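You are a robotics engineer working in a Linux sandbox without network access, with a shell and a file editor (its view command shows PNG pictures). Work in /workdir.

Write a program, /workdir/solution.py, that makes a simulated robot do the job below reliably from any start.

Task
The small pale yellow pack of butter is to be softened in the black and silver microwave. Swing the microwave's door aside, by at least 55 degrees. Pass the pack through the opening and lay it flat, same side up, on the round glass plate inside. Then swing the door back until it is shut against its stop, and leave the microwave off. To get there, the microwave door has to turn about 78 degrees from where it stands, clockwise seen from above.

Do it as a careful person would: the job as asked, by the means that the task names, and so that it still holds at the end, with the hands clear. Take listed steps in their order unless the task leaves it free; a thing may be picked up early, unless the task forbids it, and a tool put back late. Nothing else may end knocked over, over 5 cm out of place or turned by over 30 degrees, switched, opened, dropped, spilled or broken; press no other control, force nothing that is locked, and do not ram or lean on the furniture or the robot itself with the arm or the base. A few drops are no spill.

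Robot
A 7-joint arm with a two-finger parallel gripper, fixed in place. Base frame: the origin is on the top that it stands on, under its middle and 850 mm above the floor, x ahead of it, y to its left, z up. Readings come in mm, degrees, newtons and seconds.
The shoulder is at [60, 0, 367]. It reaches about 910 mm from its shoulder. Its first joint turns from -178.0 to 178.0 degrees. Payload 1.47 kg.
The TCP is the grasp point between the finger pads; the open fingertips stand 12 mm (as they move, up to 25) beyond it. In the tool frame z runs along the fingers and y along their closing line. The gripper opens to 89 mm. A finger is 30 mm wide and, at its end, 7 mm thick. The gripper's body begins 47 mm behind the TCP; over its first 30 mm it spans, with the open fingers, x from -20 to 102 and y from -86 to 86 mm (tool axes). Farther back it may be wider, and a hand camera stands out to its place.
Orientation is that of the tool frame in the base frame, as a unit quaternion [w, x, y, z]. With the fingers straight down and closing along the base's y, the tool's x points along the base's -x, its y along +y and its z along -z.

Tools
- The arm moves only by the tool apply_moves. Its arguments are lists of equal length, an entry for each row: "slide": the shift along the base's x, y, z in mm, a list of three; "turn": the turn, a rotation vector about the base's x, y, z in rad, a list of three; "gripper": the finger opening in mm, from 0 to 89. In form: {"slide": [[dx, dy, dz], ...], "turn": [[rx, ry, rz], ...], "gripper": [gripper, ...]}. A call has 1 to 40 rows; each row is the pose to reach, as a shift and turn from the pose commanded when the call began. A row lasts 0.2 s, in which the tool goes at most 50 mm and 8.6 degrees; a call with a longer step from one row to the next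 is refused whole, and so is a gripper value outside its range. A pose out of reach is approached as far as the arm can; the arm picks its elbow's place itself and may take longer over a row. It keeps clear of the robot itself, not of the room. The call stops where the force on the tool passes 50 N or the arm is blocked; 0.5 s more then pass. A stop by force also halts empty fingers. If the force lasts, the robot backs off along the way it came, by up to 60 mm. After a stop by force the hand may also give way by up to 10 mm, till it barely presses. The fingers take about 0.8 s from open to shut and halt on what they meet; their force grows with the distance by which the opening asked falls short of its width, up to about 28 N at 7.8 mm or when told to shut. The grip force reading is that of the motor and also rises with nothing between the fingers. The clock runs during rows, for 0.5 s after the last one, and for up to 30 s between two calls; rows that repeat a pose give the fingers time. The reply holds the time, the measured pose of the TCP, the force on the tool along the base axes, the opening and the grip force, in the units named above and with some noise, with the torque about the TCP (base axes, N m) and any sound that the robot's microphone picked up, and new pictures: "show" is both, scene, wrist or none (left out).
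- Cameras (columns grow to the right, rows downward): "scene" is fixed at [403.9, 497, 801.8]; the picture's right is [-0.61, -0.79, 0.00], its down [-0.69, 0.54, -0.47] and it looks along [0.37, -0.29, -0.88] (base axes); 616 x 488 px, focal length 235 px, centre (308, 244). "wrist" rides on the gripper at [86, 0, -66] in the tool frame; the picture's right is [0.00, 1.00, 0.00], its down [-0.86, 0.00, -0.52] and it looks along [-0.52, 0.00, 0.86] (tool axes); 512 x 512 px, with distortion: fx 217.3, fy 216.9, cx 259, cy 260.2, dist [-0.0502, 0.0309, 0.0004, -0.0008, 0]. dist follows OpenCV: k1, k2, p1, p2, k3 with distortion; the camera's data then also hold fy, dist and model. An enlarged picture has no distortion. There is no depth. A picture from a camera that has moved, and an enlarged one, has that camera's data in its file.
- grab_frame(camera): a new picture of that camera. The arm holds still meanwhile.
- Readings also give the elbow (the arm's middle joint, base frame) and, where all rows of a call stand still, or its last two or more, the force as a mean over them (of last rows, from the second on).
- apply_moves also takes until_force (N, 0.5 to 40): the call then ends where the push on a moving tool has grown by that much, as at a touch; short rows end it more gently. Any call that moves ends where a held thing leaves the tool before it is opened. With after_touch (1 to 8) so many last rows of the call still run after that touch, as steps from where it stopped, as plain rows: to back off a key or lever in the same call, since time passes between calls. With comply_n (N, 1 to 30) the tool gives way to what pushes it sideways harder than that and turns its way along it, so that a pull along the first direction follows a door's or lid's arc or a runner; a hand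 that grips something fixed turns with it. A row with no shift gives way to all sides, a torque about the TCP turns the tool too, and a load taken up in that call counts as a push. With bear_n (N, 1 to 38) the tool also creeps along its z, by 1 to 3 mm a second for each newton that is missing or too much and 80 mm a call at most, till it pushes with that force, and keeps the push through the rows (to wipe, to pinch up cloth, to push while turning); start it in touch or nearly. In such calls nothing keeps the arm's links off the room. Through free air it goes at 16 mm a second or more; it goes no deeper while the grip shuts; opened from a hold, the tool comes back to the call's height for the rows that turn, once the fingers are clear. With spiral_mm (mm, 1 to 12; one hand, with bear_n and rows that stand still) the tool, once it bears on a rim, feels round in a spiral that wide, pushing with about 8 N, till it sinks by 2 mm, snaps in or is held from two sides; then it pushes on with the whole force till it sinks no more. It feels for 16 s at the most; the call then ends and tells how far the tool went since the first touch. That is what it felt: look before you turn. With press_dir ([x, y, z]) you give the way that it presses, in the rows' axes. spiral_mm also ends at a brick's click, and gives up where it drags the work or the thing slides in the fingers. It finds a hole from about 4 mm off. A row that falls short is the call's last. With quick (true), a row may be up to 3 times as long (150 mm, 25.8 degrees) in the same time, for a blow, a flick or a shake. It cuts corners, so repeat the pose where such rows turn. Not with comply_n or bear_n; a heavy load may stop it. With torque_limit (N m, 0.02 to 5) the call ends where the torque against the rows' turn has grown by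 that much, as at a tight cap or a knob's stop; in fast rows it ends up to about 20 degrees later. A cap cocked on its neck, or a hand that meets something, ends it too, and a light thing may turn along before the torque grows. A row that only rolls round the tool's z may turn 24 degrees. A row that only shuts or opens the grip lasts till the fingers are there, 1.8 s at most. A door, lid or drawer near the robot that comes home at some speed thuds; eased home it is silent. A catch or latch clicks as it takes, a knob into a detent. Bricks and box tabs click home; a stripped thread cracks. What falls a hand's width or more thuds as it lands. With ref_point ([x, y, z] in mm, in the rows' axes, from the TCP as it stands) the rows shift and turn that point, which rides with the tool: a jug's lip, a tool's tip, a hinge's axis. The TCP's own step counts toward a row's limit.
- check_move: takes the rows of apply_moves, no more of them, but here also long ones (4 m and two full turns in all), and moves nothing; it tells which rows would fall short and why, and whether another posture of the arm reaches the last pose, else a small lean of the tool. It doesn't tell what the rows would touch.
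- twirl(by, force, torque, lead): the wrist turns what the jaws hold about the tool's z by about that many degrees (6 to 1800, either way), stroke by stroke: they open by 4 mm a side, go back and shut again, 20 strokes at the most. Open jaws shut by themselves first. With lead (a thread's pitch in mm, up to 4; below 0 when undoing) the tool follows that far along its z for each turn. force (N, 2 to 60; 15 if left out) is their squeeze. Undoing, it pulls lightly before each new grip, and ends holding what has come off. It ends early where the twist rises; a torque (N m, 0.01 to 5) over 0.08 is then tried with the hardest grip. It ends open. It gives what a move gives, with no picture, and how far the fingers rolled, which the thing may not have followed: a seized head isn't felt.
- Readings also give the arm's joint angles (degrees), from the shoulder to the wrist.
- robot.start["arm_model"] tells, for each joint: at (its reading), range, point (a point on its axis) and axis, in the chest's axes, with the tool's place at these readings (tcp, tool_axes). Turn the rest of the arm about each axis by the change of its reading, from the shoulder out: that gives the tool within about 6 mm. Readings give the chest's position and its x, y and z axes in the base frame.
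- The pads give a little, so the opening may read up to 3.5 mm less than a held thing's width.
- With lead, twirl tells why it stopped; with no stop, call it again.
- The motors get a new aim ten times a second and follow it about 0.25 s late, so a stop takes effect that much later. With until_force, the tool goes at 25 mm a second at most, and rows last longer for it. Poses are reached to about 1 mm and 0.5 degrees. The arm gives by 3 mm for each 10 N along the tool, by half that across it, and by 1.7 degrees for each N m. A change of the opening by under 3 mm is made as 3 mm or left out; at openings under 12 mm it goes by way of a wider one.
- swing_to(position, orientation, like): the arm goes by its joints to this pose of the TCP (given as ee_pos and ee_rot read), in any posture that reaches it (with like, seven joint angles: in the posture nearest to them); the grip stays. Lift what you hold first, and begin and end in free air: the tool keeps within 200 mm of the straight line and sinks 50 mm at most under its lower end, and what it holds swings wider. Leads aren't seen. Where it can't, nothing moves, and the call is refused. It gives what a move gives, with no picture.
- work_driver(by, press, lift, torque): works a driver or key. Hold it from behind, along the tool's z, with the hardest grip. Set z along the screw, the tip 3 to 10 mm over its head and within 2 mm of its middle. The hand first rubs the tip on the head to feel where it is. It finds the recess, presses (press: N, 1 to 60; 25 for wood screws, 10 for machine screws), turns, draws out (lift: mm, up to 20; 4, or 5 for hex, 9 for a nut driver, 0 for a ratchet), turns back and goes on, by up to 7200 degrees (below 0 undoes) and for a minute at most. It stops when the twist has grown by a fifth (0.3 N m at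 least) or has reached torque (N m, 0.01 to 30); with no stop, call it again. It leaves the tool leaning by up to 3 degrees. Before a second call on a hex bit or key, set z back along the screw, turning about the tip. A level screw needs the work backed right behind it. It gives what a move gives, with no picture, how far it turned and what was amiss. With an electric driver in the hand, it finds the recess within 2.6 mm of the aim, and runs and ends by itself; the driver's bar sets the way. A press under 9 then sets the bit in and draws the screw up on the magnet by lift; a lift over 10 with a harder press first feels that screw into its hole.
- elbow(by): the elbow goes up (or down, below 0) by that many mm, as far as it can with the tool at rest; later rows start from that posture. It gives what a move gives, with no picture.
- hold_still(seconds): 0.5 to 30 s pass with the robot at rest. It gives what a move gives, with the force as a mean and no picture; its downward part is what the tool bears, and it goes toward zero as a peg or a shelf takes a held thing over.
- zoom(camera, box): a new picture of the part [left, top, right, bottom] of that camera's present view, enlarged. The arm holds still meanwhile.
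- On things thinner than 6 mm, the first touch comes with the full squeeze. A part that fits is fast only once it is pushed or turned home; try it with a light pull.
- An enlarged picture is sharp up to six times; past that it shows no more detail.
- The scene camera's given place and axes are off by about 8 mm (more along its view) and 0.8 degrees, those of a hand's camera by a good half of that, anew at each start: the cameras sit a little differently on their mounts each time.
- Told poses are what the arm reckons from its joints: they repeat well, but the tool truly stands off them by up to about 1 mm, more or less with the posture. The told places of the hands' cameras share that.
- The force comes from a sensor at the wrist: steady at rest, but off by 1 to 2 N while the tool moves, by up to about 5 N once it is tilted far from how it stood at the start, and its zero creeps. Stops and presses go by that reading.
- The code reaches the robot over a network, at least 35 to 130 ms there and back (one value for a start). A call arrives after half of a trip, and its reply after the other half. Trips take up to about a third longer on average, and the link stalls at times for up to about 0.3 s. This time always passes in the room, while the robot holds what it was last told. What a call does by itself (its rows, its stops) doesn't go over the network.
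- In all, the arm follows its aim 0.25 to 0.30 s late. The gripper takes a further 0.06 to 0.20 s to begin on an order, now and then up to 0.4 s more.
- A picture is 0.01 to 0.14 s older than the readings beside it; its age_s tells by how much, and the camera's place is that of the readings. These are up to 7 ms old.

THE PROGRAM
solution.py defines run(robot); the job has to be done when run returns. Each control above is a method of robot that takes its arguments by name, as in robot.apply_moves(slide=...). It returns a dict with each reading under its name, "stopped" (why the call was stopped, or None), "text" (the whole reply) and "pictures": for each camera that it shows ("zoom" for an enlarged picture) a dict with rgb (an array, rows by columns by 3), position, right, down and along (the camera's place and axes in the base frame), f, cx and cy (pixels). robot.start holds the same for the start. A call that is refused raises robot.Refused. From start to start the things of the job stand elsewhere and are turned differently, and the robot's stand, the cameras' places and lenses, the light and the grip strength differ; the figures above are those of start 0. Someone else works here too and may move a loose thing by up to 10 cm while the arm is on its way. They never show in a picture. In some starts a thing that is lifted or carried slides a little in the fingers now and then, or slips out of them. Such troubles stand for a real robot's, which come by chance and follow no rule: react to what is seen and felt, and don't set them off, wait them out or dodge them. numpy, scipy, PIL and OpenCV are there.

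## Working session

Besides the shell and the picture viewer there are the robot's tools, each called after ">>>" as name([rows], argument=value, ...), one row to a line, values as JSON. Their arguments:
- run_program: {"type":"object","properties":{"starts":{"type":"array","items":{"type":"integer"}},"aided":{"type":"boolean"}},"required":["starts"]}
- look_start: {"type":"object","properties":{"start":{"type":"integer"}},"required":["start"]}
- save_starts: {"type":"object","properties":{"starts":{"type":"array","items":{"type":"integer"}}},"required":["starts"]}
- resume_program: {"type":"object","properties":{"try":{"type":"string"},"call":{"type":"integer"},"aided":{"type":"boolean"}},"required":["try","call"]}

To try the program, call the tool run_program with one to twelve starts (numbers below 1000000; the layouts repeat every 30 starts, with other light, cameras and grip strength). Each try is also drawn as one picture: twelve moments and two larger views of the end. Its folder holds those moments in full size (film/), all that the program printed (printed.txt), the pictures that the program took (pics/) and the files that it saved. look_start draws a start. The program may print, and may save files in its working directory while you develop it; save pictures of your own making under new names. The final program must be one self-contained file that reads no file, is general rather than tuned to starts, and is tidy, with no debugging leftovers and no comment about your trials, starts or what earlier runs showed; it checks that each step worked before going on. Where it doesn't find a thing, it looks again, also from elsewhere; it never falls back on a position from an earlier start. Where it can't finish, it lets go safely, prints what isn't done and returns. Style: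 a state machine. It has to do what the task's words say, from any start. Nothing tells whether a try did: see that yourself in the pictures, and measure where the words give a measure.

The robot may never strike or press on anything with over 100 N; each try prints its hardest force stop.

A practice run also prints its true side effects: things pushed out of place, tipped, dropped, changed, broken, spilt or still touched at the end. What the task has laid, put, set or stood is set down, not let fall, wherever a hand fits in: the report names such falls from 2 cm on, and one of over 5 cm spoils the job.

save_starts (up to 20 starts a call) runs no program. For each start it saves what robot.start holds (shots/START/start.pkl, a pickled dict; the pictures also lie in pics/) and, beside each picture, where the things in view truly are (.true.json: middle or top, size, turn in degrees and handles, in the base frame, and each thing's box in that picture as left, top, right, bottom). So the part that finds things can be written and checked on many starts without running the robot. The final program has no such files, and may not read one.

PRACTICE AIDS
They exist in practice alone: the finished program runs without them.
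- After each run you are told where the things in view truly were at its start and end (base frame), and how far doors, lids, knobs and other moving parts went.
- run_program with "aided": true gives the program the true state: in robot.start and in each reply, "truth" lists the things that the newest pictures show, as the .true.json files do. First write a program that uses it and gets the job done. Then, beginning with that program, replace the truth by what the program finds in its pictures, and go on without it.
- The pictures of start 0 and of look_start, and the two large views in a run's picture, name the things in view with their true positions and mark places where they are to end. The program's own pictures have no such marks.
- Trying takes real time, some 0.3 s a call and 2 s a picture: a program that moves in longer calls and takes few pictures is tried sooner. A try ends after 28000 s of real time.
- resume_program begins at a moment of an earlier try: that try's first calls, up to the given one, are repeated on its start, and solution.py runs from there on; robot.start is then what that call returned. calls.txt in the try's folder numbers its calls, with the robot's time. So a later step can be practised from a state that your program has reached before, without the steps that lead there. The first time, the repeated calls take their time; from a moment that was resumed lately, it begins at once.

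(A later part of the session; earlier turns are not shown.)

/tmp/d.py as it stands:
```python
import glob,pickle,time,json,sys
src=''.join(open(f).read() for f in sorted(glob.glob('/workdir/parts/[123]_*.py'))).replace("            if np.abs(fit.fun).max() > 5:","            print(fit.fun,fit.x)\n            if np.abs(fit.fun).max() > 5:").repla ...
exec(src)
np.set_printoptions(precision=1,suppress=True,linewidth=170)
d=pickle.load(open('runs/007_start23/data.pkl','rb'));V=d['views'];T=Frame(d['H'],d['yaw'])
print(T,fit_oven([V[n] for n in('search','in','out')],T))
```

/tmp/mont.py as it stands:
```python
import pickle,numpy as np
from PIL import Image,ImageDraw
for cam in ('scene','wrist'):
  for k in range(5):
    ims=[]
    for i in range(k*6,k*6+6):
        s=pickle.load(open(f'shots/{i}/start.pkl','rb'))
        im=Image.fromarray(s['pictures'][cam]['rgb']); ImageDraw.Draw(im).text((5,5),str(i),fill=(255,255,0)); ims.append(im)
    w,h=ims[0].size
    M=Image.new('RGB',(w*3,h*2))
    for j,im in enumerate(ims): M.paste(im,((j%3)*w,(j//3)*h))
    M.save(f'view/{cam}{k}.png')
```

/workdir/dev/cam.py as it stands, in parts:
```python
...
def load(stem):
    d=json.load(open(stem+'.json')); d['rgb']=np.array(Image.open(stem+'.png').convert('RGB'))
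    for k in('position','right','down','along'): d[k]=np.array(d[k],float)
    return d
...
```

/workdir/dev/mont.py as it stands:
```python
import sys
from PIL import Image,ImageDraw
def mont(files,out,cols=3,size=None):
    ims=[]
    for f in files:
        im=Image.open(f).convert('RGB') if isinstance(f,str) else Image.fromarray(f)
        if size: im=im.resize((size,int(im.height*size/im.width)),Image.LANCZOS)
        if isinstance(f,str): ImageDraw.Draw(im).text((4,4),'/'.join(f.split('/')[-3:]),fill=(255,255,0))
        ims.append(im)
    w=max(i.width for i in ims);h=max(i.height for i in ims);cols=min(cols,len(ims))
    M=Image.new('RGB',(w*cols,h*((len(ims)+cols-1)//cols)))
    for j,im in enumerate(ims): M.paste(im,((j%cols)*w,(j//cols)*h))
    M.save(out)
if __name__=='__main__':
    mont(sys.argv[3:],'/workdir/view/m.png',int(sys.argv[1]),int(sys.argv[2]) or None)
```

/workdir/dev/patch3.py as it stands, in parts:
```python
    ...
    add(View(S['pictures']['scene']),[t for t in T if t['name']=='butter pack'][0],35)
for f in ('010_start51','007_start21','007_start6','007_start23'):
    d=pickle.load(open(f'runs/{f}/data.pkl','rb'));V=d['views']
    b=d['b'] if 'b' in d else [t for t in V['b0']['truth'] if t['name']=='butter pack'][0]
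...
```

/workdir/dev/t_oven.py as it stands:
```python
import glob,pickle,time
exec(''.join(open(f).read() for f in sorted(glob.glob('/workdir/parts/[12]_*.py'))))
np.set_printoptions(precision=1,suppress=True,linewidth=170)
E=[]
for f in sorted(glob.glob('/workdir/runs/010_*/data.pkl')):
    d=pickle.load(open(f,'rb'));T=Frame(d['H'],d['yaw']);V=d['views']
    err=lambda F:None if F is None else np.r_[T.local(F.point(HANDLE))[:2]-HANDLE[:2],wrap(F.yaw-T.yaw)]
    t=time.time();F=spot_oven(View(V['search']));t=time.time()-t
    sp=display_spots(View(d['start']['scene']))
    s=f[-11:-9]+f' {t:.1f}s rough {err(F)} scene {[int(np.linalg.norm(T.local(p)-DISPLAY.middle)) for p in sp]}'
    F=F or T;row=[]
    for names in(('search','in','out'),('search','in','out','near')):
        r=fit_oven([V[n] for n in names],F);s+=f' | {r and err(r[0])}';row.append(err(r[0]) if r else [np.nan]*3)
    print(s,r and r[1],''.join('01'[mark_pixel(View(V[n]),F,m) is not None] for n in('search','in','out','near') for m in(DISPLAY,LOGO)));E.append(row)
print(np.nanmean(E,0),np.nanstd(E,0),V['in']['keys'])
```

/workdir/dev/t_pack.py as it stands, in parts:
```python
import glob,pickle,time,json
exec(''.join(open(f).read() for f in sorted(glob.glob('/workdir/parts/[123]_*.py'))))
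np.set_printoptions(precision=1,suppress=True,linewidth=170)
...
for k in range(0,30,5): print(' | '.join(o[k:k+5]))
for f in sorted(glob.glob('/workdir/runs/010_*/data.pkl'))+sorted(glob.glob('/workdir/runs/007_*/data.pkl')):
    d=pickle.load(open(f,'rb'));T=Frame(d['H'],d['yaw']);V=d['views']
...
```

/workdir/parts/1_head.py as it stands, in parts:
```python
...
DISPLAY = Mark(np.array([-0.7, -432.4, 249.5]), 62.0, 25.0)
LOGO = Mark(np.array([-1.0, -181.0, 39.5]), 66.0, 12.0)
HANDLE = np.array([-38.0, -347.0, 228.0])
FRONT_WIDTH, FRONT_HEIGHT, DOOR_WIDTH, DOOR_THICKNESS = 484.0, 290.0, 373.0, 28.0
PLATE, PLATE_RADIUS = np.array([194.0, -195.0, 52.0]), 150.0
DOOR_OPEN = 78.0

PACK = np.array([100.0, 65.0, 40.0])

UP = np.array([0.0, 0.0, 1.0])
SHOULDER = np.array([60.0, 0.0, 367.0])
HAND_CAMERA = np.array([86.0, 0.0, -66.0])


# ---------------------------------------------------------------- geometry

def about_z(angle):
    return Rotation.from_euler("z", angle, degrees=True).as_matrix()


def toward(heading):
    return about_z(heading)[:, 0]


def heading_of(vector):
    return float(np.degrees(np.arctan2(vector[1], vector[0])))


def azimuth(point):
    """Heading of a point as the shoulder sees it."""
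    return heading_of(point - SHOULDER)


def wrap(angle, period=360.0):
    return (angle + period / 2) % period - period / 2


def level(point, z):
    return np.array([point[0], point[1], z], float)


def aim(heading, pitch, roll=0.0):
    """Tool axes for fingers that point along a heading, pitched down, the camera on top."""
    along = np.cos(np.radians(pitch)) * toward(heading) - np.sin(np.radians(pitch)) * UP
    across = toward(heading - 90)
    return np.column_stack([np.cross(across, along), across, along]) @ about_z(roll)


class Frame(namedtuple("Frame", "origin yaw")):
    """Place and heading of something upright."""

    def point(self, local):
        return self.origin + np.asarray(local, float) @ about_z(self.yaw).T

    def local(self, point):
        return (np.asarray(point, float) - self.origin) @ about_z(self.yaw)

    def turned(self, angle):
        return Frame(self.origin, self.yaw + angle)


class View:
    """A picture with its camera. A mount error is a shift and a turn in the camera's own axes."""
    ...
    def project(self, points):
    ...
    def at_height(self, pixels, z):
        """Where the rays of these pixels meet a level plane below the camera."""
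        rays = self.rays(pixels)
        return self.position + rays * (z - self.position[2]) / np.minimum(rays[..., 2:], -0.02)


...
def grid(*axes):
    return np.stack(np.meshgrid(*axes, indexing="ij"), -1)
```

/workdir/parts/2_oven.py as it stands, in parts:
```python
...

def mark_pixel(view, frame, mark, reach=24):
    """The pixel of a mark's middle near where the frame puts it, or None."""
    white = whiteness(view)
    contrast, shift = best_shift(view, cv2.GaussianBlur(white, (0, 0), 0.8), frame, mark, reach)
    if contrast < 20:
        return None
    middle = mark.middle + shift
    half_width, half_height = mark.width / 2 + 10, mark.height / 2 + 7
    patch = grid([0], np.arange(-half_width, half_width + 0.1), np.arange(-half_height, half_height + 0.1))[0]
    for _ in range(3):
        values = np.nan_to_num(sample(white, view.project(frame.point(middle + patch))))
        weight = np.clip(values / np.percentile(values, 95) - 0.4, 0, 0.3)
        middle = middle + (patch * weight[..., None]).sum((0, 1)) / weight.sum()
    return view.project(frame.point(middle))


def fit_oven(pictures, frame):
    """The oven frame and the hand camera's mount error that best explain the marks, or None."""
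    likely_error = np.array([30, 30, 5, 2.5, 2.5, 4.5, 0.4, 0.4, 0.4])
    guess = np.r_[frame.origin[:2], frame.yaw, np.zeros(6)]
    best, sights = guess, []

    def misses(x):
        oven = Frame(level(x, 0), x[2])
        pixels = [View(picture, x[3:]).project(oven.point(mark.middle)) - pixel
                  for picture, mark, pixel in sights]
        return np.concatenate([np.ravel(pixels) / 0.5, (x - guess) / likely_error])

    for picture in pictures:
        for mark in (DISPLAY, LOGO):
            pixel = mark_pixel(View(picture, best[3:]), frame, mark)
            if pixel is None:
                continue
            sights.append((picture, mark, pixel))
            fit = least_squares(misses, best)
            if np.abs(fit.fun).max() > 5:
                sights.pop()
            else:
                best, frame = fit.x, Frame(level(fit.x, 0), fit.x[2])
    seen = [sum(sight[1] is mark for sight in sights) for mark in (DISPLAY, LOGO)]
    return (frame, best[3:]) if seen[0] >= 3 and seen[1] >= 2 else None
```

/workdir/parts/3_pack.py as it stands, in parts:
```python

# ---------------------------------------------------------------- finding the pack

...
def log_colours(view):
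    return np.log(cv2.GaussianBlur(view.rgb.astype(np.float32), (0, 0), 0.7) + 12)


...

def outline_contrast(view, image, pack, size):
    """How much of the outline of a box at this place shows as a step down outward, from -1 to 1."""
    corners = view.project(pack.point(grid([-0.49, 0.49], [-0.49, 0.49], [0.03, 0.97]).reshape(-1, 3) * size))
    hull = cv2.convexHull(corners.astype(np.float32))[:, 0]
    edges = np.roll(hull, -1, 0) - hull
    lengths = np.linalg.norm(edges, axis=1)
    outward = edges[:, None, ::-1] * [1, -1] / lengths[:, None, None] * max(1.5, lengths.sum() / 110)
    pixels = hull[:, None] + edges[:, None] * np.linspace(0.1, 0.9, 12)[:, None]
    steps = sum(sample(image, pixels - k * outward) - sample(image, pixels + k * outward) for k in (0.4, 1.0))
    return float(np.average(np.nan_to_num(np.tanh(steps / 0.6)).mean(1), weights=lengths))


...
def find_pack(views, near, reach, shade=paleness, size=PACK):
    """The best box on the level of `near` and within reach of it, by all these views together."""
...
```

View /workdir/view/m.png

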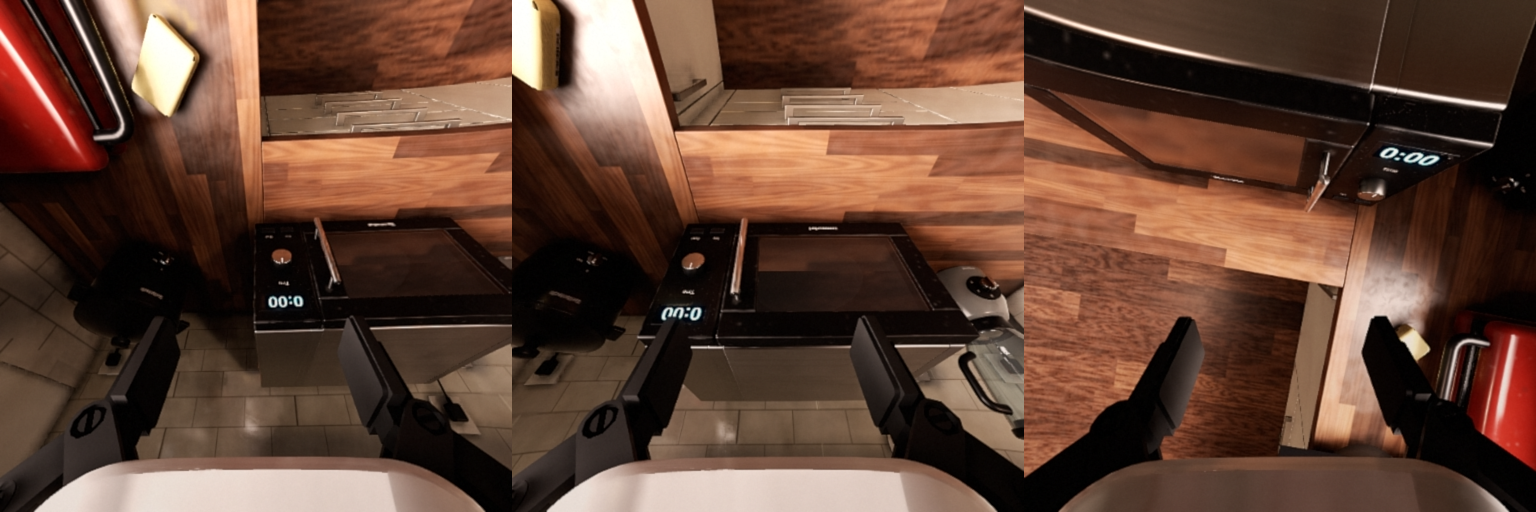

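```bash
cd /workdir && python3 - <<'EOF'
s=open('parts/2_oven.py').read()
i=s.index('def fit_oven')
s=s[:i]+'''def fit_oven(pictures, rough):
    """The oven frame and the hand camera's mount error that best explain the marks, or None."""
    likely_error = np.array([30, 30, 5, 3.5, 3.5, 4.5, 0.5, 0.5, 0.5])
    best = guess = np.r_[rough.origin[:2], rough.yaw, np.zeros(6)]

    def frame(x):
        return Frame(level(x, 0), x[2])

    def misses(x, sights):
        pixels = [View(picture, x[3:]).project(frame(x).point(mark.middle)) - pixel
                  for picture, mark, pixel in sights]
        return np.concatenate([np.ravel(pixels) / 0.5, (x - guess) / likely_error])

    for reaches in ((60, 24), (12, 12)):
        sights = []
        for picture in pictures:
            for mark, reach in zip((DISPLAY, LOGO), reaches):
                pixel = mark_pixel(View(picture, best[3:]), frame(best), mark, reach)
                if pixel is not None:
                    more = sights + [(picture, mark, pixel)]
                    fit = least_squares(misses, best, args=(more,))
                    if np.abs(fit.fun).max() < 5:
                        best, sights = fit.x, more
    displays, logos = (sum(sight[1] is mark for sight in sights) for mark in (DISPLAY, LOGO))
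    return (frame(best), best[3:]) if displays >= 3 and logos >= 2 else None
'''
s=s.replace("def mark_pixel(view, frame, mark, reach=24):","def mark_pixel(view, frame, mark, reach):")
open('parts/2_oven.py','w').write(s)
EOF
sed -i 's/mark_pixel(View(V\[n\]),F,m)/mark_pixel(View(V[n],r[1]),r[0],m,12)/' dev/t_oven.py; python3 dev/t_oven.py; sed -i 's/^src=.*/src="".join(open(f).read() for f in sorted(glob.glob("\/workdir\/parts\/[123]_*.py")))/' /tmp/d.py; python3 /tmp/d.py
```

```text
33 0.1s rough [-1.   4.3 -1.1] scene [47] | [1.2 0.2 0.1] | [1.2 0.1 0.3] [-1.5  2.  -0.7 -0.3 -0.2 -0.4] 11111110
37 0.1s rough [-6.5  8.4 -0.9] scene [] | [-0.1  4.3 -1.2] | [ 0.2  4.  -0.8] [-0.3  1.  -3.2 -0.  -0.3 -0.1] 11111110
38 0.1s rough [-0.7 -4.4  0.4] scene [22] | [-0.9  0.6 -0. ] | [-0.9  0.6 -0. ] [-1.1 -2.5  5.1 -0.1  0.7 -0.4] 11111110
40 0.1s rough [22.  -8.9  0.2] scene [10] | [-1.  -1.2  0.1] | [-0.9 -1.3  0.2] [-0.8 -2.1  3.   0.4  0.4  0.4] 11111010
41 0.1s rough [-1.8 -2.3 -1.7] scene [8] | [-0.4  0.4 -0.2] | [-0.5  0.5 -0.3] [ 1.  -1.9  4.  -0.6 -0.2 -0.1] 11111110
44 0.1s rough [-2.2 -4.   1.9] scene [1150, 14] | [-0.3  0.1  0.2] | [-0.3 -0.   0.4] [-2.2  1.1 -0.9  0.1  0.8  0. ] 11111110
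46 0.1s rough [16.3 -6.6 -1.3] scene [8] | [ 0.6 -0.6  0. ] | [ 0.7 -0.7  0.1] [ 6.2 -1.2 -2.3  0.6  0.3  0.1] 11111110
51 0.1s rough [2.3 5.7 0.6] scene [23] | [1.6 2.9 0. ] | [ 1.3  3.2 -0.2] [-1.8  0.2  0.1  0.1 -0.1 -0.1] 11111010
54 0.1s rough [-0.6 -3.4  2.2] scene [11] | [ 0.2 -1.3  0.3] | [ 0.3 -1.4  0.4] [ 1.2 -0.5 -0.9  0.1 -0.   0. ] 11111010
55 0.1s rough [-4.6 -4.8  0.7] scene [5] | [ 0.1 -1.4 -0.2] | [ 0.1 -1.4 -0.3] [-0.5  0.4  2.4 -0.3  0.   0. ] 11111110
57 0.1s rough [13.2 10.5  1. ] scene [6] | [-0.4  1.6  0. ] | [-0.5  1.6 -0. ] [-1.6 -5.8  1.6  0.4 -0.4  0.1] 11111110
58 0.1s rough [-6.1  3.1  1.4] scene [9] | [-0.6 -0.5 -0.2] | [-0.3 -0.6  0. ] [-3.9 -0.2 -1.8  0.2 -0.  -0.3] 11111110
[[-0.   0.4 -0.1]
 [ 0.   0.4 -0. ]] [[0.7 1.7 0.4]
 [0.7 1.7 0.3]] ['stopped', 'text', 'taken', 'truth', 'pictures']
Frame(origin=array([654., 593.,   0.]), yaw=0) None
```

```bash
cd /workdir && ls runs/009_start21 runs/009_start21/pics | head -70 | tr '\n' ' '; cat runs/009_start21/calls.txt | cut -c1-200 | tail -42; python3 dev/mont.py 4 380 runs/009_start21/pics/0{28,29,35,36,37,40,45,48}_wrist.png
```

```text
runs/009_start21: calls.txt film film.png pics printed.txt solution.py  runs/009_start21/pics: 014_wrist.json 014_wrist.png 015_wrist.json 015_wrist.png 017_wrist.json 017_wrist.png 019_wrist.json 019_wrist.png 022_wrist.json 022_wrist.png 024_wrist.json 024_wrist.png 028_wrist.json 028_wrist.png 029_wrist.json 029_wrist.png 035_wrist.json 035_wrist.png 036_wrist.json 036_wrist.png 037_wrist.json 037_wrist.png 040_wrist.json 040_wrist.png 041_wrist.json 041_wrist.png 042_wrist.json 042_wrist.png 045_wrist.json 045_wrist.png 048_wrist.json 048_wrist.png 060_wrist.json 060_wrist.png 4 8.6 s apply_moves
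5 9.9 s apply_moves
6 18.3 s apply_moves
7 19.5 s apply_moves
8 20.8 s apply_moves
9 25.4 s apply_moves
10 25.4 s grab_frame
11 27.8 s apply_moves
12 30.9 s apply_moves
13 32.7 s apply_moves
14 37.5 s apply_moves
15 40.1 s apply_moves
16 40.1 s grab_frame
17 41.7 s apply_moves
18 41.8 s grab_frame
19 42.9 s apply_moves
20 45.1 s apply_moves
21 46.4 s apply_moves
22 54.4 s apply_moves
23 57.0 s apply_moves
24 59.3 s apply_moves
25 61.4 s apply_moves
26 61.5 s grab_frame
27 63.1 s apply_moves
28 64.5 s apply_moves
29 67.6 s apply_moves
30 68.9 s apply_moves
31 70.9 s apply_moves
32 74.0 s apply_moves
33 76.8 s apply_moves
34 78.0 s apply_moves
35 81.5 s apply_moves
36 81.6 s grab_frame
37 84.1 s apply_moves
38 87.8 s apply_moves
39 88.8 s apply_moves
40 90.6 s apply_moves
41 91.9 s apply_moves
42 99.7 s apply_moves
43 103.2 s apply_moves
44 105.9 s apply_moves
45 107.0 s apply_moves
```

View /workdir/view/m.png

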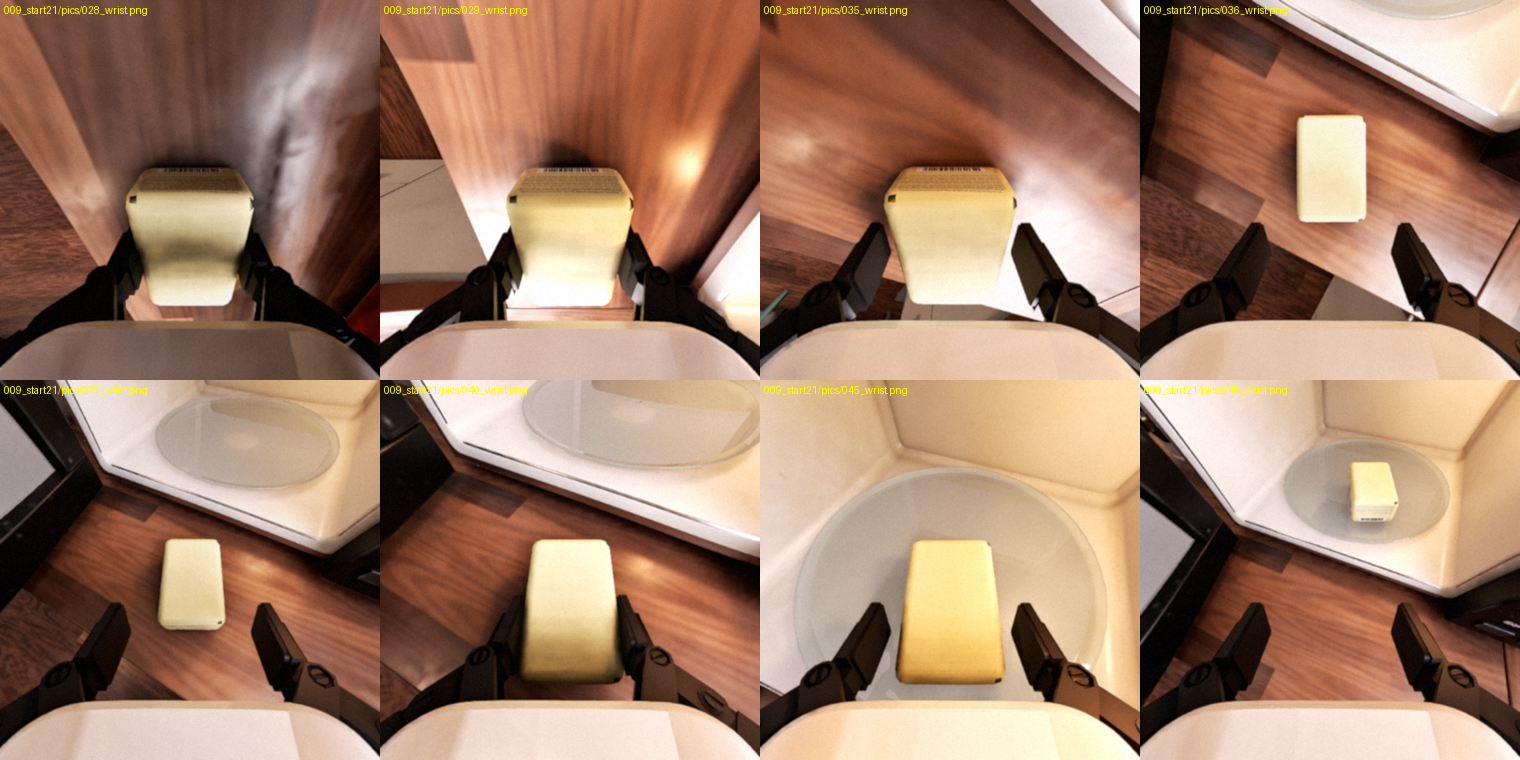

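```bash
cd /workdir && cat > /tmp/d.py <<'EOF'
import glob,pickle,time,json,sys;sys.path.insert(0,'dev');from mont import mont
src=''.join(open(f).read() for f in sorted(glob.glob('/workdir/parts/[123]_*.py'))).replace("                    if np.abs(fit.fun).max() < 5:","                    print(pixel,fit.fun[:-9],fit.x)\n                    if np.abs(fit.fun).max() < 5:").replace("    if contrast < 20:","    print(contrast,shift)\n    if contrast < 20:")
exec(src)
np.set_printoptions(precision=1,suppress=True,linewidth=170)
ims=[]
for f in('007_start23','010_start37'):
    d=pickle.load(open(f'runs/{f}/data.pkl','rb'));V=d['views'];T=Frame(d['H'],d['yaw'])
    print(T,fit_oven([V[n] for n in('search','in','out')],T))
EOF
python3 /tmp/d.py
```

```text
131.03065 [0. 0. 3.]
[284.7 301. ] [-0. -0.] [658.6 594.2   1.   -0.   -0.1   0.    0.   -0.   -0. ]
82.289604 [ 0. -3.  3.]
[381.1 224. ] [ 0.  0. -0. -0.] [660.5 594.    0.6  -0.   -0.3   0.2   0.   -0.   -0. ]
117.14673 [0. 0. 3.]
[169.3 312.5] [ 0.   0.1 -0.1 -0.   0.  -0.1] [661.  593.9   0.4   0.   -0.7   0.9   0.1  -0.    0.1]
103.43001 [0. 0. 3.]
[310.2 227.9] [-0.3 -0.1 -0.6  0.2 -0.1  0.1  1.1 -0.3] [664.9 592.2   0.    0.1  -0.3   1.1   0.   -0.2   0.2]
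121.34198 [  0. -24. -54.]
[385.3 156.8] [-0.1 -0.2 -0.8  0.3 -0.5  0.1  1.4 -0.3  0.  -0.1] [652.3 593.    0.1   0.1  -5.4  -6.4   0.5  -0.1   0.3]
13.733147 [ 0.  3. -3.]
127.89422 [ 0.  0. -6.]
[284.7 301. ] [-0. -0.] [658.6 594.1   1.   -0.   -0.1   0.    0.   -0.   -0. ]
82.360954 [ 0. -3.  3.]
[381.1 224. ] [ 0.  0. -0. -0.] [660.4 593.9   0.6  -0.   -0.3   0.2   0.   -0.   -0.1]
116.793564 [0. 0. 3.]
[169.3 312.5] [ 0.1  0.2 -0.1 -0.1  0.  -0.2] [661.  593.7   0.4   0.   -0.7   0.9   0.1  -0.    0.1]
103.99043 [0. 0. 3.]
[310.2 227.9] [-0.3 -0.1 -0.7  0.2 -0.1  0.1  1.1 -0.3] [665.  592.1   0.    0.1  -0.3   1.1   0.   -0.2   0.2]
1.685585 [0. 9. 6.]
-23.112488 [0. 6. 3.]
Frame(origin=array([654., 593.,   0.]), yaw=0) None
140.66379 [0. 9. 0.]
[ 91.4 262.9] [-0.  0.] [ 601.5 -651.4  -90.6   -0.1    0.1   -0.2   -0.    -0.    -0. ]
39.198303 [0. 0. 3.]
[230.  217.5] [-0.1  0.1  0.1  0. ] [ 599.8 -661.2  -91.    -0.     1.2   -1.4   -0.2   -0.    -0. ]
140.59671 [ 0.  0. -6.]
[171.9 270.4] [-0.2  0.1  0.2  0.1  0.1 -0.1] [ 598.4 -660.1  -91.     0.2    0.6   -2.4   -0.2   -0.1   -0. ]
63.46084 [0. 3. 0.]
[323.3 174.5] [-0.2  0.   0.   0.1  0.1  0.   0.1 -0.1] [ 597.6 -660.4  -91.    -0.     0.8   -2.9   -0.2   -0.2   -0. ]
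136.74829 [0. 0. 3.]
[393.2 138.1] [-0.2 -0.   0.2  0.1 -0.   0.   0.1 -0.  -0.  -0. ] [ 596.4 -660.9  -91.2   -1.2    0.5   -3.    -0.2   -0.2    0. ]
22.78661 [  0.   9. -15.]
[207.  186.3] [-0.1 -0.1  0.7  0.  -0.   0.5 -0.4 -0.3  0.1  0.1 -0.3 -0.3] [ 595.4 -654.   -90.    -1.2    2.5   -4.7    0.2   -0.2   -0.2]
137.06839 [ 0.  0. -6.]
[ 91.4 262.9] [-0.  0.] [ 601.4 -651.4  -90.6   -0.1    0.1   -0.2   -0.    -0.    -0. ]
39.151638 [0. 0. 3.]
[230.  217.5] [-0.1  0.1  0.1  0. ] [ 599.8 -661.2  -91.    -0.     1.2   -1.4   -0.2   -0.    -0. ]
141.11058 [ 0.  0. -6.]
[171.9 270.4] [-0.2  0.1  0.2  0.1  0.1 -0.1] [ 598.4 -660.1  -91.     0.2    0.6   -2.4   -0.2   -0.1   -0. ]
63.485 [0. 3. 0.]
[323.3 174.5] [-0.2  0.  -0.   0.1  0.1  0.   0.1 -0.1] [ 597.6 -660.4  -91.    -0.1    0.8   -2.9   -0.2   -0.2   -0. ]
137.00514 [0. 0. 3.]
[393.2 138.1] [-0.2 -0.   0.1  0.1 -0.   0.   0.1 -0.  -0.  -0. ] [ 596.4 -660.9  -91.2   -1.2    0.6   -3.    -0.2   -0.2    0. ]
8.101339 [  0.  -6. -12.]
Frame(origin=array([ 593., -654.,    0.]), yaw=-90) (Frame(origin=array([ 596.4, -660.9,    0. ]), yaw=np.float64(-91.15641314456249)), array([-1.2,  0.6, -3. , -0.2, -0.2,  0. ]))
```

```bash
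cd /workdir && python3 - <<'EOF'
s=open('parts/2_oven.py').read()
i=s.index('    for reaches in ((60')
s=s[:i]+'''    for picture in pictures:
        for mark, reach in ((DISPLAY, 60), (LOGO, 24)):
            pixel = mark_pixel(View(picture, best[3:]), frame(best), mark, reach)
            if pixel is not None:
                more = sights + [(picture, mark, pixel)]
                fit = least_squares(misses, best, args=(more,))
                if np.abs(fit.fun).max() < 5:
                    best, sights = fit.x, more
    displays, logos = (sum(sight[1] is mark for sight in sights) for mark in (DISPLAY, LOGO))
    return (frame(best), best[3:]) if displays >= 3 and logos >= 2 else None
'''
s=s.replace("""rough.yaw, np.zeros(6)]
""","""rough.yaw, np.zeros(6)]
    sights = []
""")
s=s.replace("def misses(x, sights):","def misses(x, seen):").replace("for picture, mark, pixel in sights]","for picture, mark, pixel in seen]")
s+='''

def handle_shift(before, after, oven):
    """By how many pixels the door's handle has moved between two views from the same place."""
    column, row = np.round(before.project(oven.point(HANDLE))).astype(int)
    grey = [cv2.GaussianBlur(view.rgb.mean(-1).astype(np.float32), (0, 0), 1) for view in (before, after)]
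    patch = cv2.getRectSubPix(grey[0], (49, 49), (int(column), int(row)))
    around = cv2.getRectSubPix(grey[1], (109, 109), (int(column), int(row)))
    _, likeness, _, place = cv2.minMaxLoc(cv2.matchTemplate(around, patch, cv2.TM_CCOEFF_NORMED))
    return np.hypot(place[0] - 30, place[1] - 30) if likeness > 0.6 else np.inf
'''
open('parts/2_oven.py','w').write(s)
s=open('parts/3_pack.py').read()
s=s.replace('''def outline_contrast''','''def yellowness(view):
    """High on the pack, low on the grey plate."""
    red, green, blue = cv2.split(log_colours(view))
    return 4 * (green - blue)


def outline_contrast''',1)
open('parts/3_pack.py','w').write(s)
EOF
python3 dev/t_oven.py | tail -3
cat > parts/4_room.py <<'EOF'


# ---------------------------------------------------------------- keeping clear of other things

def raised_points(view, others):
    """Points above the worktop in one view, by sweeping a level plane till the others agree."""
    clear = np.ones(view.rgb.shape[:2], np.uint8)
    for part in HAND_IN_PICTURE:
        cv2.fillPoly(clear, [np.array(part)], 0)

    def texture(of):
        colours = log_colours(of)
        return colours - cv2.GaussianBlur(colours, (0, 0), 3)

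    def local_product(a, b):
        return cv2.blur(cv2.transform(a * b, np.ones((1, 3))), (7, 7))

    size = clear.shape[::-1]
    coarse = grid(np.arange(3.5, size[0], 8), np.arange(3.5, size[1], 8)).swapaxes(0, 1)
    own, theirs = texture(view), [texture(other) for other in others]
    own_power = local_product(own, own) + 2e-3
    heights = np.r_[-900, -600, -400, -300, -200, -150, -110, -80, -60, -45, -30, -20, np.arange(-12, 220, 4.0)]
    agreement = []
    for height in heights:
        plane = view.at_height(coarse, height)
        total, count = 0, 0
        for other, image in zip(others, theirs):
            pixels = cv2.resize(other.project(plane).astype(np.float32), size)
            warped = cv2.remap(image, pixels, None, cv2.INTER_LINEAR)
            seen = cv2.remap(clear, pixels, None, cv2.INTER_NEAREST)
            total += seen * local_product(own, warped) / np.sqrt(own_power * (local_product(warped, warped) + 2e-3))
            count += seen
        agreement.append(total / np.maximum(count, 1) * (count >= 2))
    agreement = np.array(agreement)
    best, height = agreement.max(0), heights[agreement.argmax(0)]
    sure = (best > 0.7) & (best > agreement[heights <= 8].max(0) + 0.15) & (height > 15) & (height < heights[-1])
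    rows, columns = np.nonzero(sure & (cv2.erode(clear, np.ones((13, 13)), borderValue=0) > 0))
    if len(rows) == 0:
        return np.zeros((0, 3))
    return view.at_height(np.column_stack([columns, rows]), height[rows, columns][:, None])


def things_around(views, pack):
    """Points on whatever stands on the worktop, but for the pack, that two views agree on."""
    clouds = [raised_points(view, [other for other in views if other is not view]) for view in views]
    agreed = []
    for cloud in clouds:
        rest = cKDTree(np.vstack([other for other in clouds if other is not cloud]))
        agreed.append(cloud[rest.query_ball_point(cloud, 7, return_length=True) >= 8])
    points = np.vstack(agreed)
    points = points[(np.abs(pack.local(points) - PACK * UP / 2) > PACK / 2 + [14, 14, 20]).any(1)]
    return np.unique(np.round(np.vstack([points, points - 15 * UP]) / 6), axis=0) * 6


def oven_points(oven, door_angle):
    """Points on the microwave's control panel, side, front and open door."""
    heights = np.arange(10, FRONT_HEIGHT + 1, 14)
    panel = grid([0], np.arange(-FRONT_WIDTH, -DOOR_WIDTH, 14), heights)
    dial = DIAL + grid([0], [-20, 0, 20], [-20, 0, 20])
    side = grid(np.arange(0, 200, 14), [-FRONT_WIDTH], heights)
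    front = grid([DOOR_THICKNESS], np.arange(-DOOR_WIDTH, 0, 14), heights).reshape(-1, 3)
    body = np.vstack([part.reshape(-1, 3) for part in (panel, dial, side, front)])
    return np.vstack([oven.point(body), oven.turned(-door_angle).point(front)])


def between(start, poses, step, turn):
    """The poses of a path in steps no longer than these."""
    path = []
    for end in poses:
        shift = end.position - start.position
        twist = Rotation.from_matrix(end.axes @ start.axes.T).as_rotvec(degrees=True)
        count = int(max(1, np.ceil(np.linalg.norm(shift) / step), np.ceil(np.linalg.norm(twist) / turn)))
        for part in np.arange(1, count + 1) / count:
            path.append(Pose(start.position + part * shift,
                             Rotation.from_rotvec(part * twist, degrees=True).as_matrix() @ start.axes))
        start = end
    return path


def clearance(points, hand, poses):
    """The least distance, up to 40 mm, between the points and the hand on its way through these poses."""
    least = 40.0
    for position, axes in [poses[0]] + between(poses[0], poses[1:], 20, 15):
        local = (points - position) @ axes
        local = local[((local > hand[:, 0].min(0) - least) & (local < hand[:, 1].max(0) + least)).all(1), None]
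        gaps = np.maximum(np.maximum(hand[:, 0] - local, local - hand[:, 1]), 0)
        least = np.linalg.norm(gaps, axis=-1).min(initial=least)
    return least


def outward(heading, place):
    """The same heading, counted so that turning to it from the arm's own stays in the wrist's range."""
    return azimuth(place) + wrap(heading - azimuth(place))


def route_to_stage(oven, place, heading):
    """Poses that carry the pack, held from above, low over the worktop to the front of the opening."""
    corner, stage = oven.point(CORNER), oven.point(STAGE)
    lane = [oven.point(spot) for spot in LANE]
    heading = outward(heading, place)
    if oven.local(place)[1] < -FRONT_WIDTH:
        along = outward(oven.yaw + 90, corner)
        stops = [(corner, heading), (corner, (heading + along) / 2), (corner, along), (lane[0], along)]
        heading = along
    else:
        stops = []
    stops += [(lane[1], heading), (stage, (heading + azimuth(stage)) / 2), (stage, azimuth(stage))]
    return [Pose(level(spot, TOP_GRIP_HEIGHT + 10), aim(way, 90)) for spot, way in stops]


def plan_grip(points, oven, pack):
    """(clearance, pose) of the best grip on the pack from above."""
    plans = []
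    for heading in (pack.yaw, pack.yaw + 180):
        if abs(wrap(heading - azimuth(pack.origin))) > 160:
            continue
        for shift in (0, -14, 14):
            pose = Pose(level(pack.origin + shift * toward(heading), TOP_GRIP_HEIGHT), aim(heading, 90))
            carry = route_to_stage(oven, pose.position, heading)[:-3]
            room = clearance(points, OPEN_HAND, [pose.shifted(200 * UP), pose, pose.shifted(10 * UP), *carry])
            effort = abs(shift) / 3 + abs(wrap(heading - oven.yaw - 60)) / 60
            plans.append((min(room, 25) - effort, room, pose))
    return max(plans, key=lambda plan: plan[0])[1:]


def plan_drag(points, pack, pull):
    """(clearance, pose) of the shut fingers, leaning aside, with their tip on the pack's top."""
    plans = []
    points = points[np.linalg.norm(points - pack.origin, axis=1) < 400]
    for swivel in (-60, -30, 0, 30, 60):
        for lean in (-48, -30, 30, 48):
            axes = aim(azimuth(pack.origin) + swivel, 90) @ Rotation.from_euler("x", lean, degrees=True).as_matrix()
            for spot in grid([-30, -15, 0, 15, 30], [-18, -9, 0, 9, 18], [PACK[2]]).reshape(-1, 3):
                pose = Pose(pack.point(spot) - SHUT_TIP * axes[:, 2], axes)
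                room = clearance(points, SHUT_HAND, [pose])
                plans.append((min(room, 15) - np.hypot(spot[0] / 5, spot[1] / 3) - abs(swivel) / 30, pose))
    best = []
    for merit, pose in sorted(plans, key=lambda plan: -plan[0])[:25]:
        entry = pose.shifted(8 * UP - 60 * pose.axes[:, 2])
        room = clearance(points, SHUT_HAND, [entry.shifted(150 * UP), entry, pose.shifted(8 * UP), pose, pose.shifted(pull)])
        best.append((merit + min(room, 15), room, pose))
    return max(best, key=lambda plan: plan[0])[1:]
EOF
python3 - <<'EOF'
s=open('/workdir/parts/1_head.py').read()
i=s.index('HANDLE = ');j=s.index('# ------')
s=s[:i]+'''HANDLE = np.array([-38.0, -347.0, 228.0])
DIAL = np.array([-22.0, -431.0, 157.0])
PLATE, PLATE_RADIUS = np.array([194.0, -195.0, 52.0]), 150.0
FRONT_WIDTH, FRONT_HEIGHT, DOOR_WIDTH, DOOR_THICKNESS = 484.0, 290.0, 373.0, 28.0
DOOR_OPEN = 78.0

# The pack's way, in the oven frame: round the corner, along the front, to the stage before the opening.
CORNER = np.array([-134.0, -563.0, 0.0])
LANE = np.array([[-100.0, -503.0, 0.0], [-100.0, -293.0, 0.0]])
STAGE = np.array([-79.0, -243.0, 0.0])

PACK = np.array([100.0, 65.0, 40.0])
TOP_GRIP_HEIGHT = 28.0
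LOW_GRIP_HEIGHT, LOW_GRIP_BEHIND, LOW_GRIP_PITCH = 31.0, 24.0, 33.0

# The robot. The hand is a set of boxes in the tool frame.
UP = np.array([0.0, 0.0, 1.0])
SHOULDER, LOW_REACH = np.array([60.0, 0.0, 367.0]), 847.0
HAND_CAMERA = np.array([86.0, 0.0, -66.0])
OPEN, PACK_GRIP, SHUT_TIP = 89.0, 57.0, 24.0
HAND_BODY = [[(-37, -52, -190), (37, 52, -48)], [(-55, -55, -300), (55, 55, -190)],
             [(30, -15, -125), (108, 15, -62)], [(-57, -30, -122), (-30, 30, -82)]]
OPEN_HAND = np.array(HAND_BODY + [[(-16, -57, -25), (16, 57, 16)], [(-18, -72, -40), (18, 72, -25)],
                                  [(-20, -86, -85), (20, 86, -40)]])
SHUT_HAND = np.array(HAND_BODY + [[(-16, -8, 0), (16, 8, 24)], [(-16, -14, -15), (16, 14, 0)],
                                  [(-18, -35, -30), (18, 35, -15)], [(-20, -55, -85), (20, 55, -30)]])
HAND_IN_PICTURE = [[(0, 380), (65, 370), (125, 280), (180, 290), (185, 365), (125, 470), (0, 512)],
                   [(512, 380), (445, 370), (385, 280), (328, 290), (322, 365), (380, 470), (512, 512)],
                   [(0, 410), (512, 410), (512, 512), (0, 512)]]


'''+s[j:]
s=s.replace('''class Frame(''','''class Pose(namedtuple("Pose", "position axes")):
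    """Place and axes of the tool."""

    def shifted(self, by):
        return Pose(self.position + by, self.axes)


class Frame(''',1)
open('/workdir/parts/1_head.py','w').write(s)
EOF
cat > dev/t_room.py <<'EOF'
import glob,pickle,time,sys;sys.path.insert(0,'dev');from mont import mont
exec(''.join(open(f).read() for f in sorted(glob.glob('/workdir/parts/[1234]_*.py'))))
np.set_printoptions(precision=1,suppress=True,linewidth=170)
from multiprocessing import Pool
cv2.setNumThreads(1)
def one(f):
    d=pickle.load(open(f,'rb'));T=Frame(d['H'],d['yaw']);V=d['views']
    m=fit_oven([V[n] for n in('search','in','out') if n in V],T);m=m[1] if m else np.zeros(6)
    W=[View(V['b%d'%k],m) for k in range(4)];s,pack=find_pack(W,level(W[0].position,0),380)
    t=time.time();P=things_around(W,pack);t1=time.time();A=np.vstack([P,oven_points(T,78)])
    room,pose=plan_grip(A,T,pack);t2=time.time()
    L=lambda p:T.local(p)+[654,593,0]
    out=f"{f[-11:-9]} n={len(P)} {t1-t:.1f}s pack {L(pack.origin)[:2]} {wrap(pack.yaw-T.yaw,180):.0f} grip room {room:.0f} head {wrap(heading_of(pose.axes[:,0])-T.yaw):.0f} off {np.linalg.norm((pose.position-pack.origin)[:2]):.0f} {t2-t1:.1f}s"
    if room<10:
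        pull=T.point(CORNER)-pack.origin;pull*=min(1,150/np.linalg.norm(pull))
        r,p=plan_drag(A,pack,pull);out+=f" | drag room {r:.0f} spot {pack.local(p.position+24*p.axes[:,2])} z {p.axes[:,2]@about_z(T.yaw)} {time.time()-t2:.1f}s"
    P=L(P);im=np.zeros((440,520,3),'u1')
    for y in range(-300,200,50): cv2.line(im,(0,150-y),(520,150-y),(40,40,40))
    for x in range(150,700,50): cv2.line(im,(x-150,0),(x-150,440),(40,40,40))
    for p in P[np.argsort(P[:,2])]: cv2.circle(im,(int(p[0]-150),int(150-p[1])),2,cv2.applyColorMap(np.uint8([[np.clip(p[2]*1.6,0,255)]]),cv2.COLORMAP_TURBO)[0,0,::-1].tolist(),-1)
    c=L(pack.point(np.array([[-50,-32,0],[50,-32,0],[50,32,0],[-50,32,0]])));cv2.polylines(im,[np.int32(np.c_[c[:,0]-150,150-c[:,1]])],True,(255,255,255))
    cv2.putText(im,f[-11:-9],(5,20),0,.7,(255,255,255))
    return out,im
R=Pool(4).map(one,sorted(glob.glob('/workdir/runs/010_*/data.pkl'))+sorted(glob.glob('/workdir/runs/007_*/data.pkl')))
for o,_ in R: print(o)
mont([r[1] for r in R],'view/m.png',4,390)
EOF
nproc; time python3 dev/t_room.py
```

```text
[[-0.   0.3  0. ]
 [ 0.   0.3  0. ]] [[0.7 1.4 0.2]
 [0.7 1.5 0.2]] ['stopped', 'text', 'taken', 'truth', 'pictures']
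2
33 n=2185 12.8s pack [ 536.2 -114. ] -86 grip room 0 head 94 off 0 0.1s | drag room 18 spot [ 0.  0. 40.] z [-0.1  0.5 -0.9] 0.5s
37 n=6352 13.1s pack [341.8  12.2] -39 grip room 0 head 141 off 0 0.1s | drag room 22 spot [ 0.  0. 40.] z [-0.1 -0.7 -0.7] 0.9s
38 n=1831 13.5s pack [448.5 -13.1] 83 grip room 9 head 83 off 14 0.1s | drag room 17 spot [ 0.  0. 40.] z [-0.1 -0.5 -0.9] 0.5s
40 n=2445 13.4s pack [520.2  -5.7] 42 grip room 0 head 42 off 0 0.1s | drag room 33 spot [-0. -0. 40.] z [-0.2  0.4 -0.9] 0.4s
41 n=4903 11.8s pack [394.9  58.4] -30 grip room 14 head 150 off 0 0.1s
44 n=5660 12.5s pack [406.8  15.9] -4 grip room 0 head -4 off 0 0.1s | drag room 15 spot [-15.   0.  40.] z [ 0.  -0.5 -0.9] 0.8s
46 n=2115 12.2s pack [463.   80.3] -8 grip room 14 head -8 off 0 0.0s
51 n=3512 11.6s pack [367.7 -65.3] -0 grip room 0 head -0 off 0 0.1s | drag room 3 spot [ 30. -18.  40.] z [ 0.2 -0.7 -0.7] 0.8s
54 n=2353 12.0s pack [460.3 -47.4] 66 grip room 8 head 66 off 14 0.1s | drag room 19 spot [ 0.  0. 40.] z [-0.1 -0.5 -0.9] 0.5s
55 n=1566 11.7s pack [525.8  74.7] 52 grip room 13 head 52 off 14 0.1s
57 n=2183 11.1s pack [447.7 -12.1] -30 grip room 0 head -30 off 0 0.1s | drag room 23 spot [ 0.  0. 40.] z [-0.  -0.5 -0.9] 0.5s
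58 n=2423 12.0s pack [482.6 -22.1] 77 grip room 14 head 77 off 14 0.1s
21 n=3555 11.5s pack [366.2 -64.9] -1 grip room 0 head -1 off 0 0.1s | drag room 4 spot [ 30. -18.  40.] z [ 0.2 -0.7 -0.7] 0.8s
23 n=6919 11.9s pack [356.7 -15.7] -41 grip room 0 head 139 off 0 0.1s | drag room 18 spot [ 0.  0. 40.] z [-0.  -0.7 -0.7] 1.0s
t4 n=8870 12.6s pack [286.  58.] -57 grip room 0 head 123 off 0 0.2s | drag room 16 spot [ 0. -9. 40.] z [-0.4 -0.2 -0.9] 0.6s
t6 n=6706 8.9s pack [383.  -45.3] 45 grip room 0 head 45 off 0 0.1s | drag room 15 spot [15.  0. 40.] z [ 0.3 -0.7 -0.7] 0.8s
real	2m23.822s
user	4m28.775s
sys	0m11.513s
```

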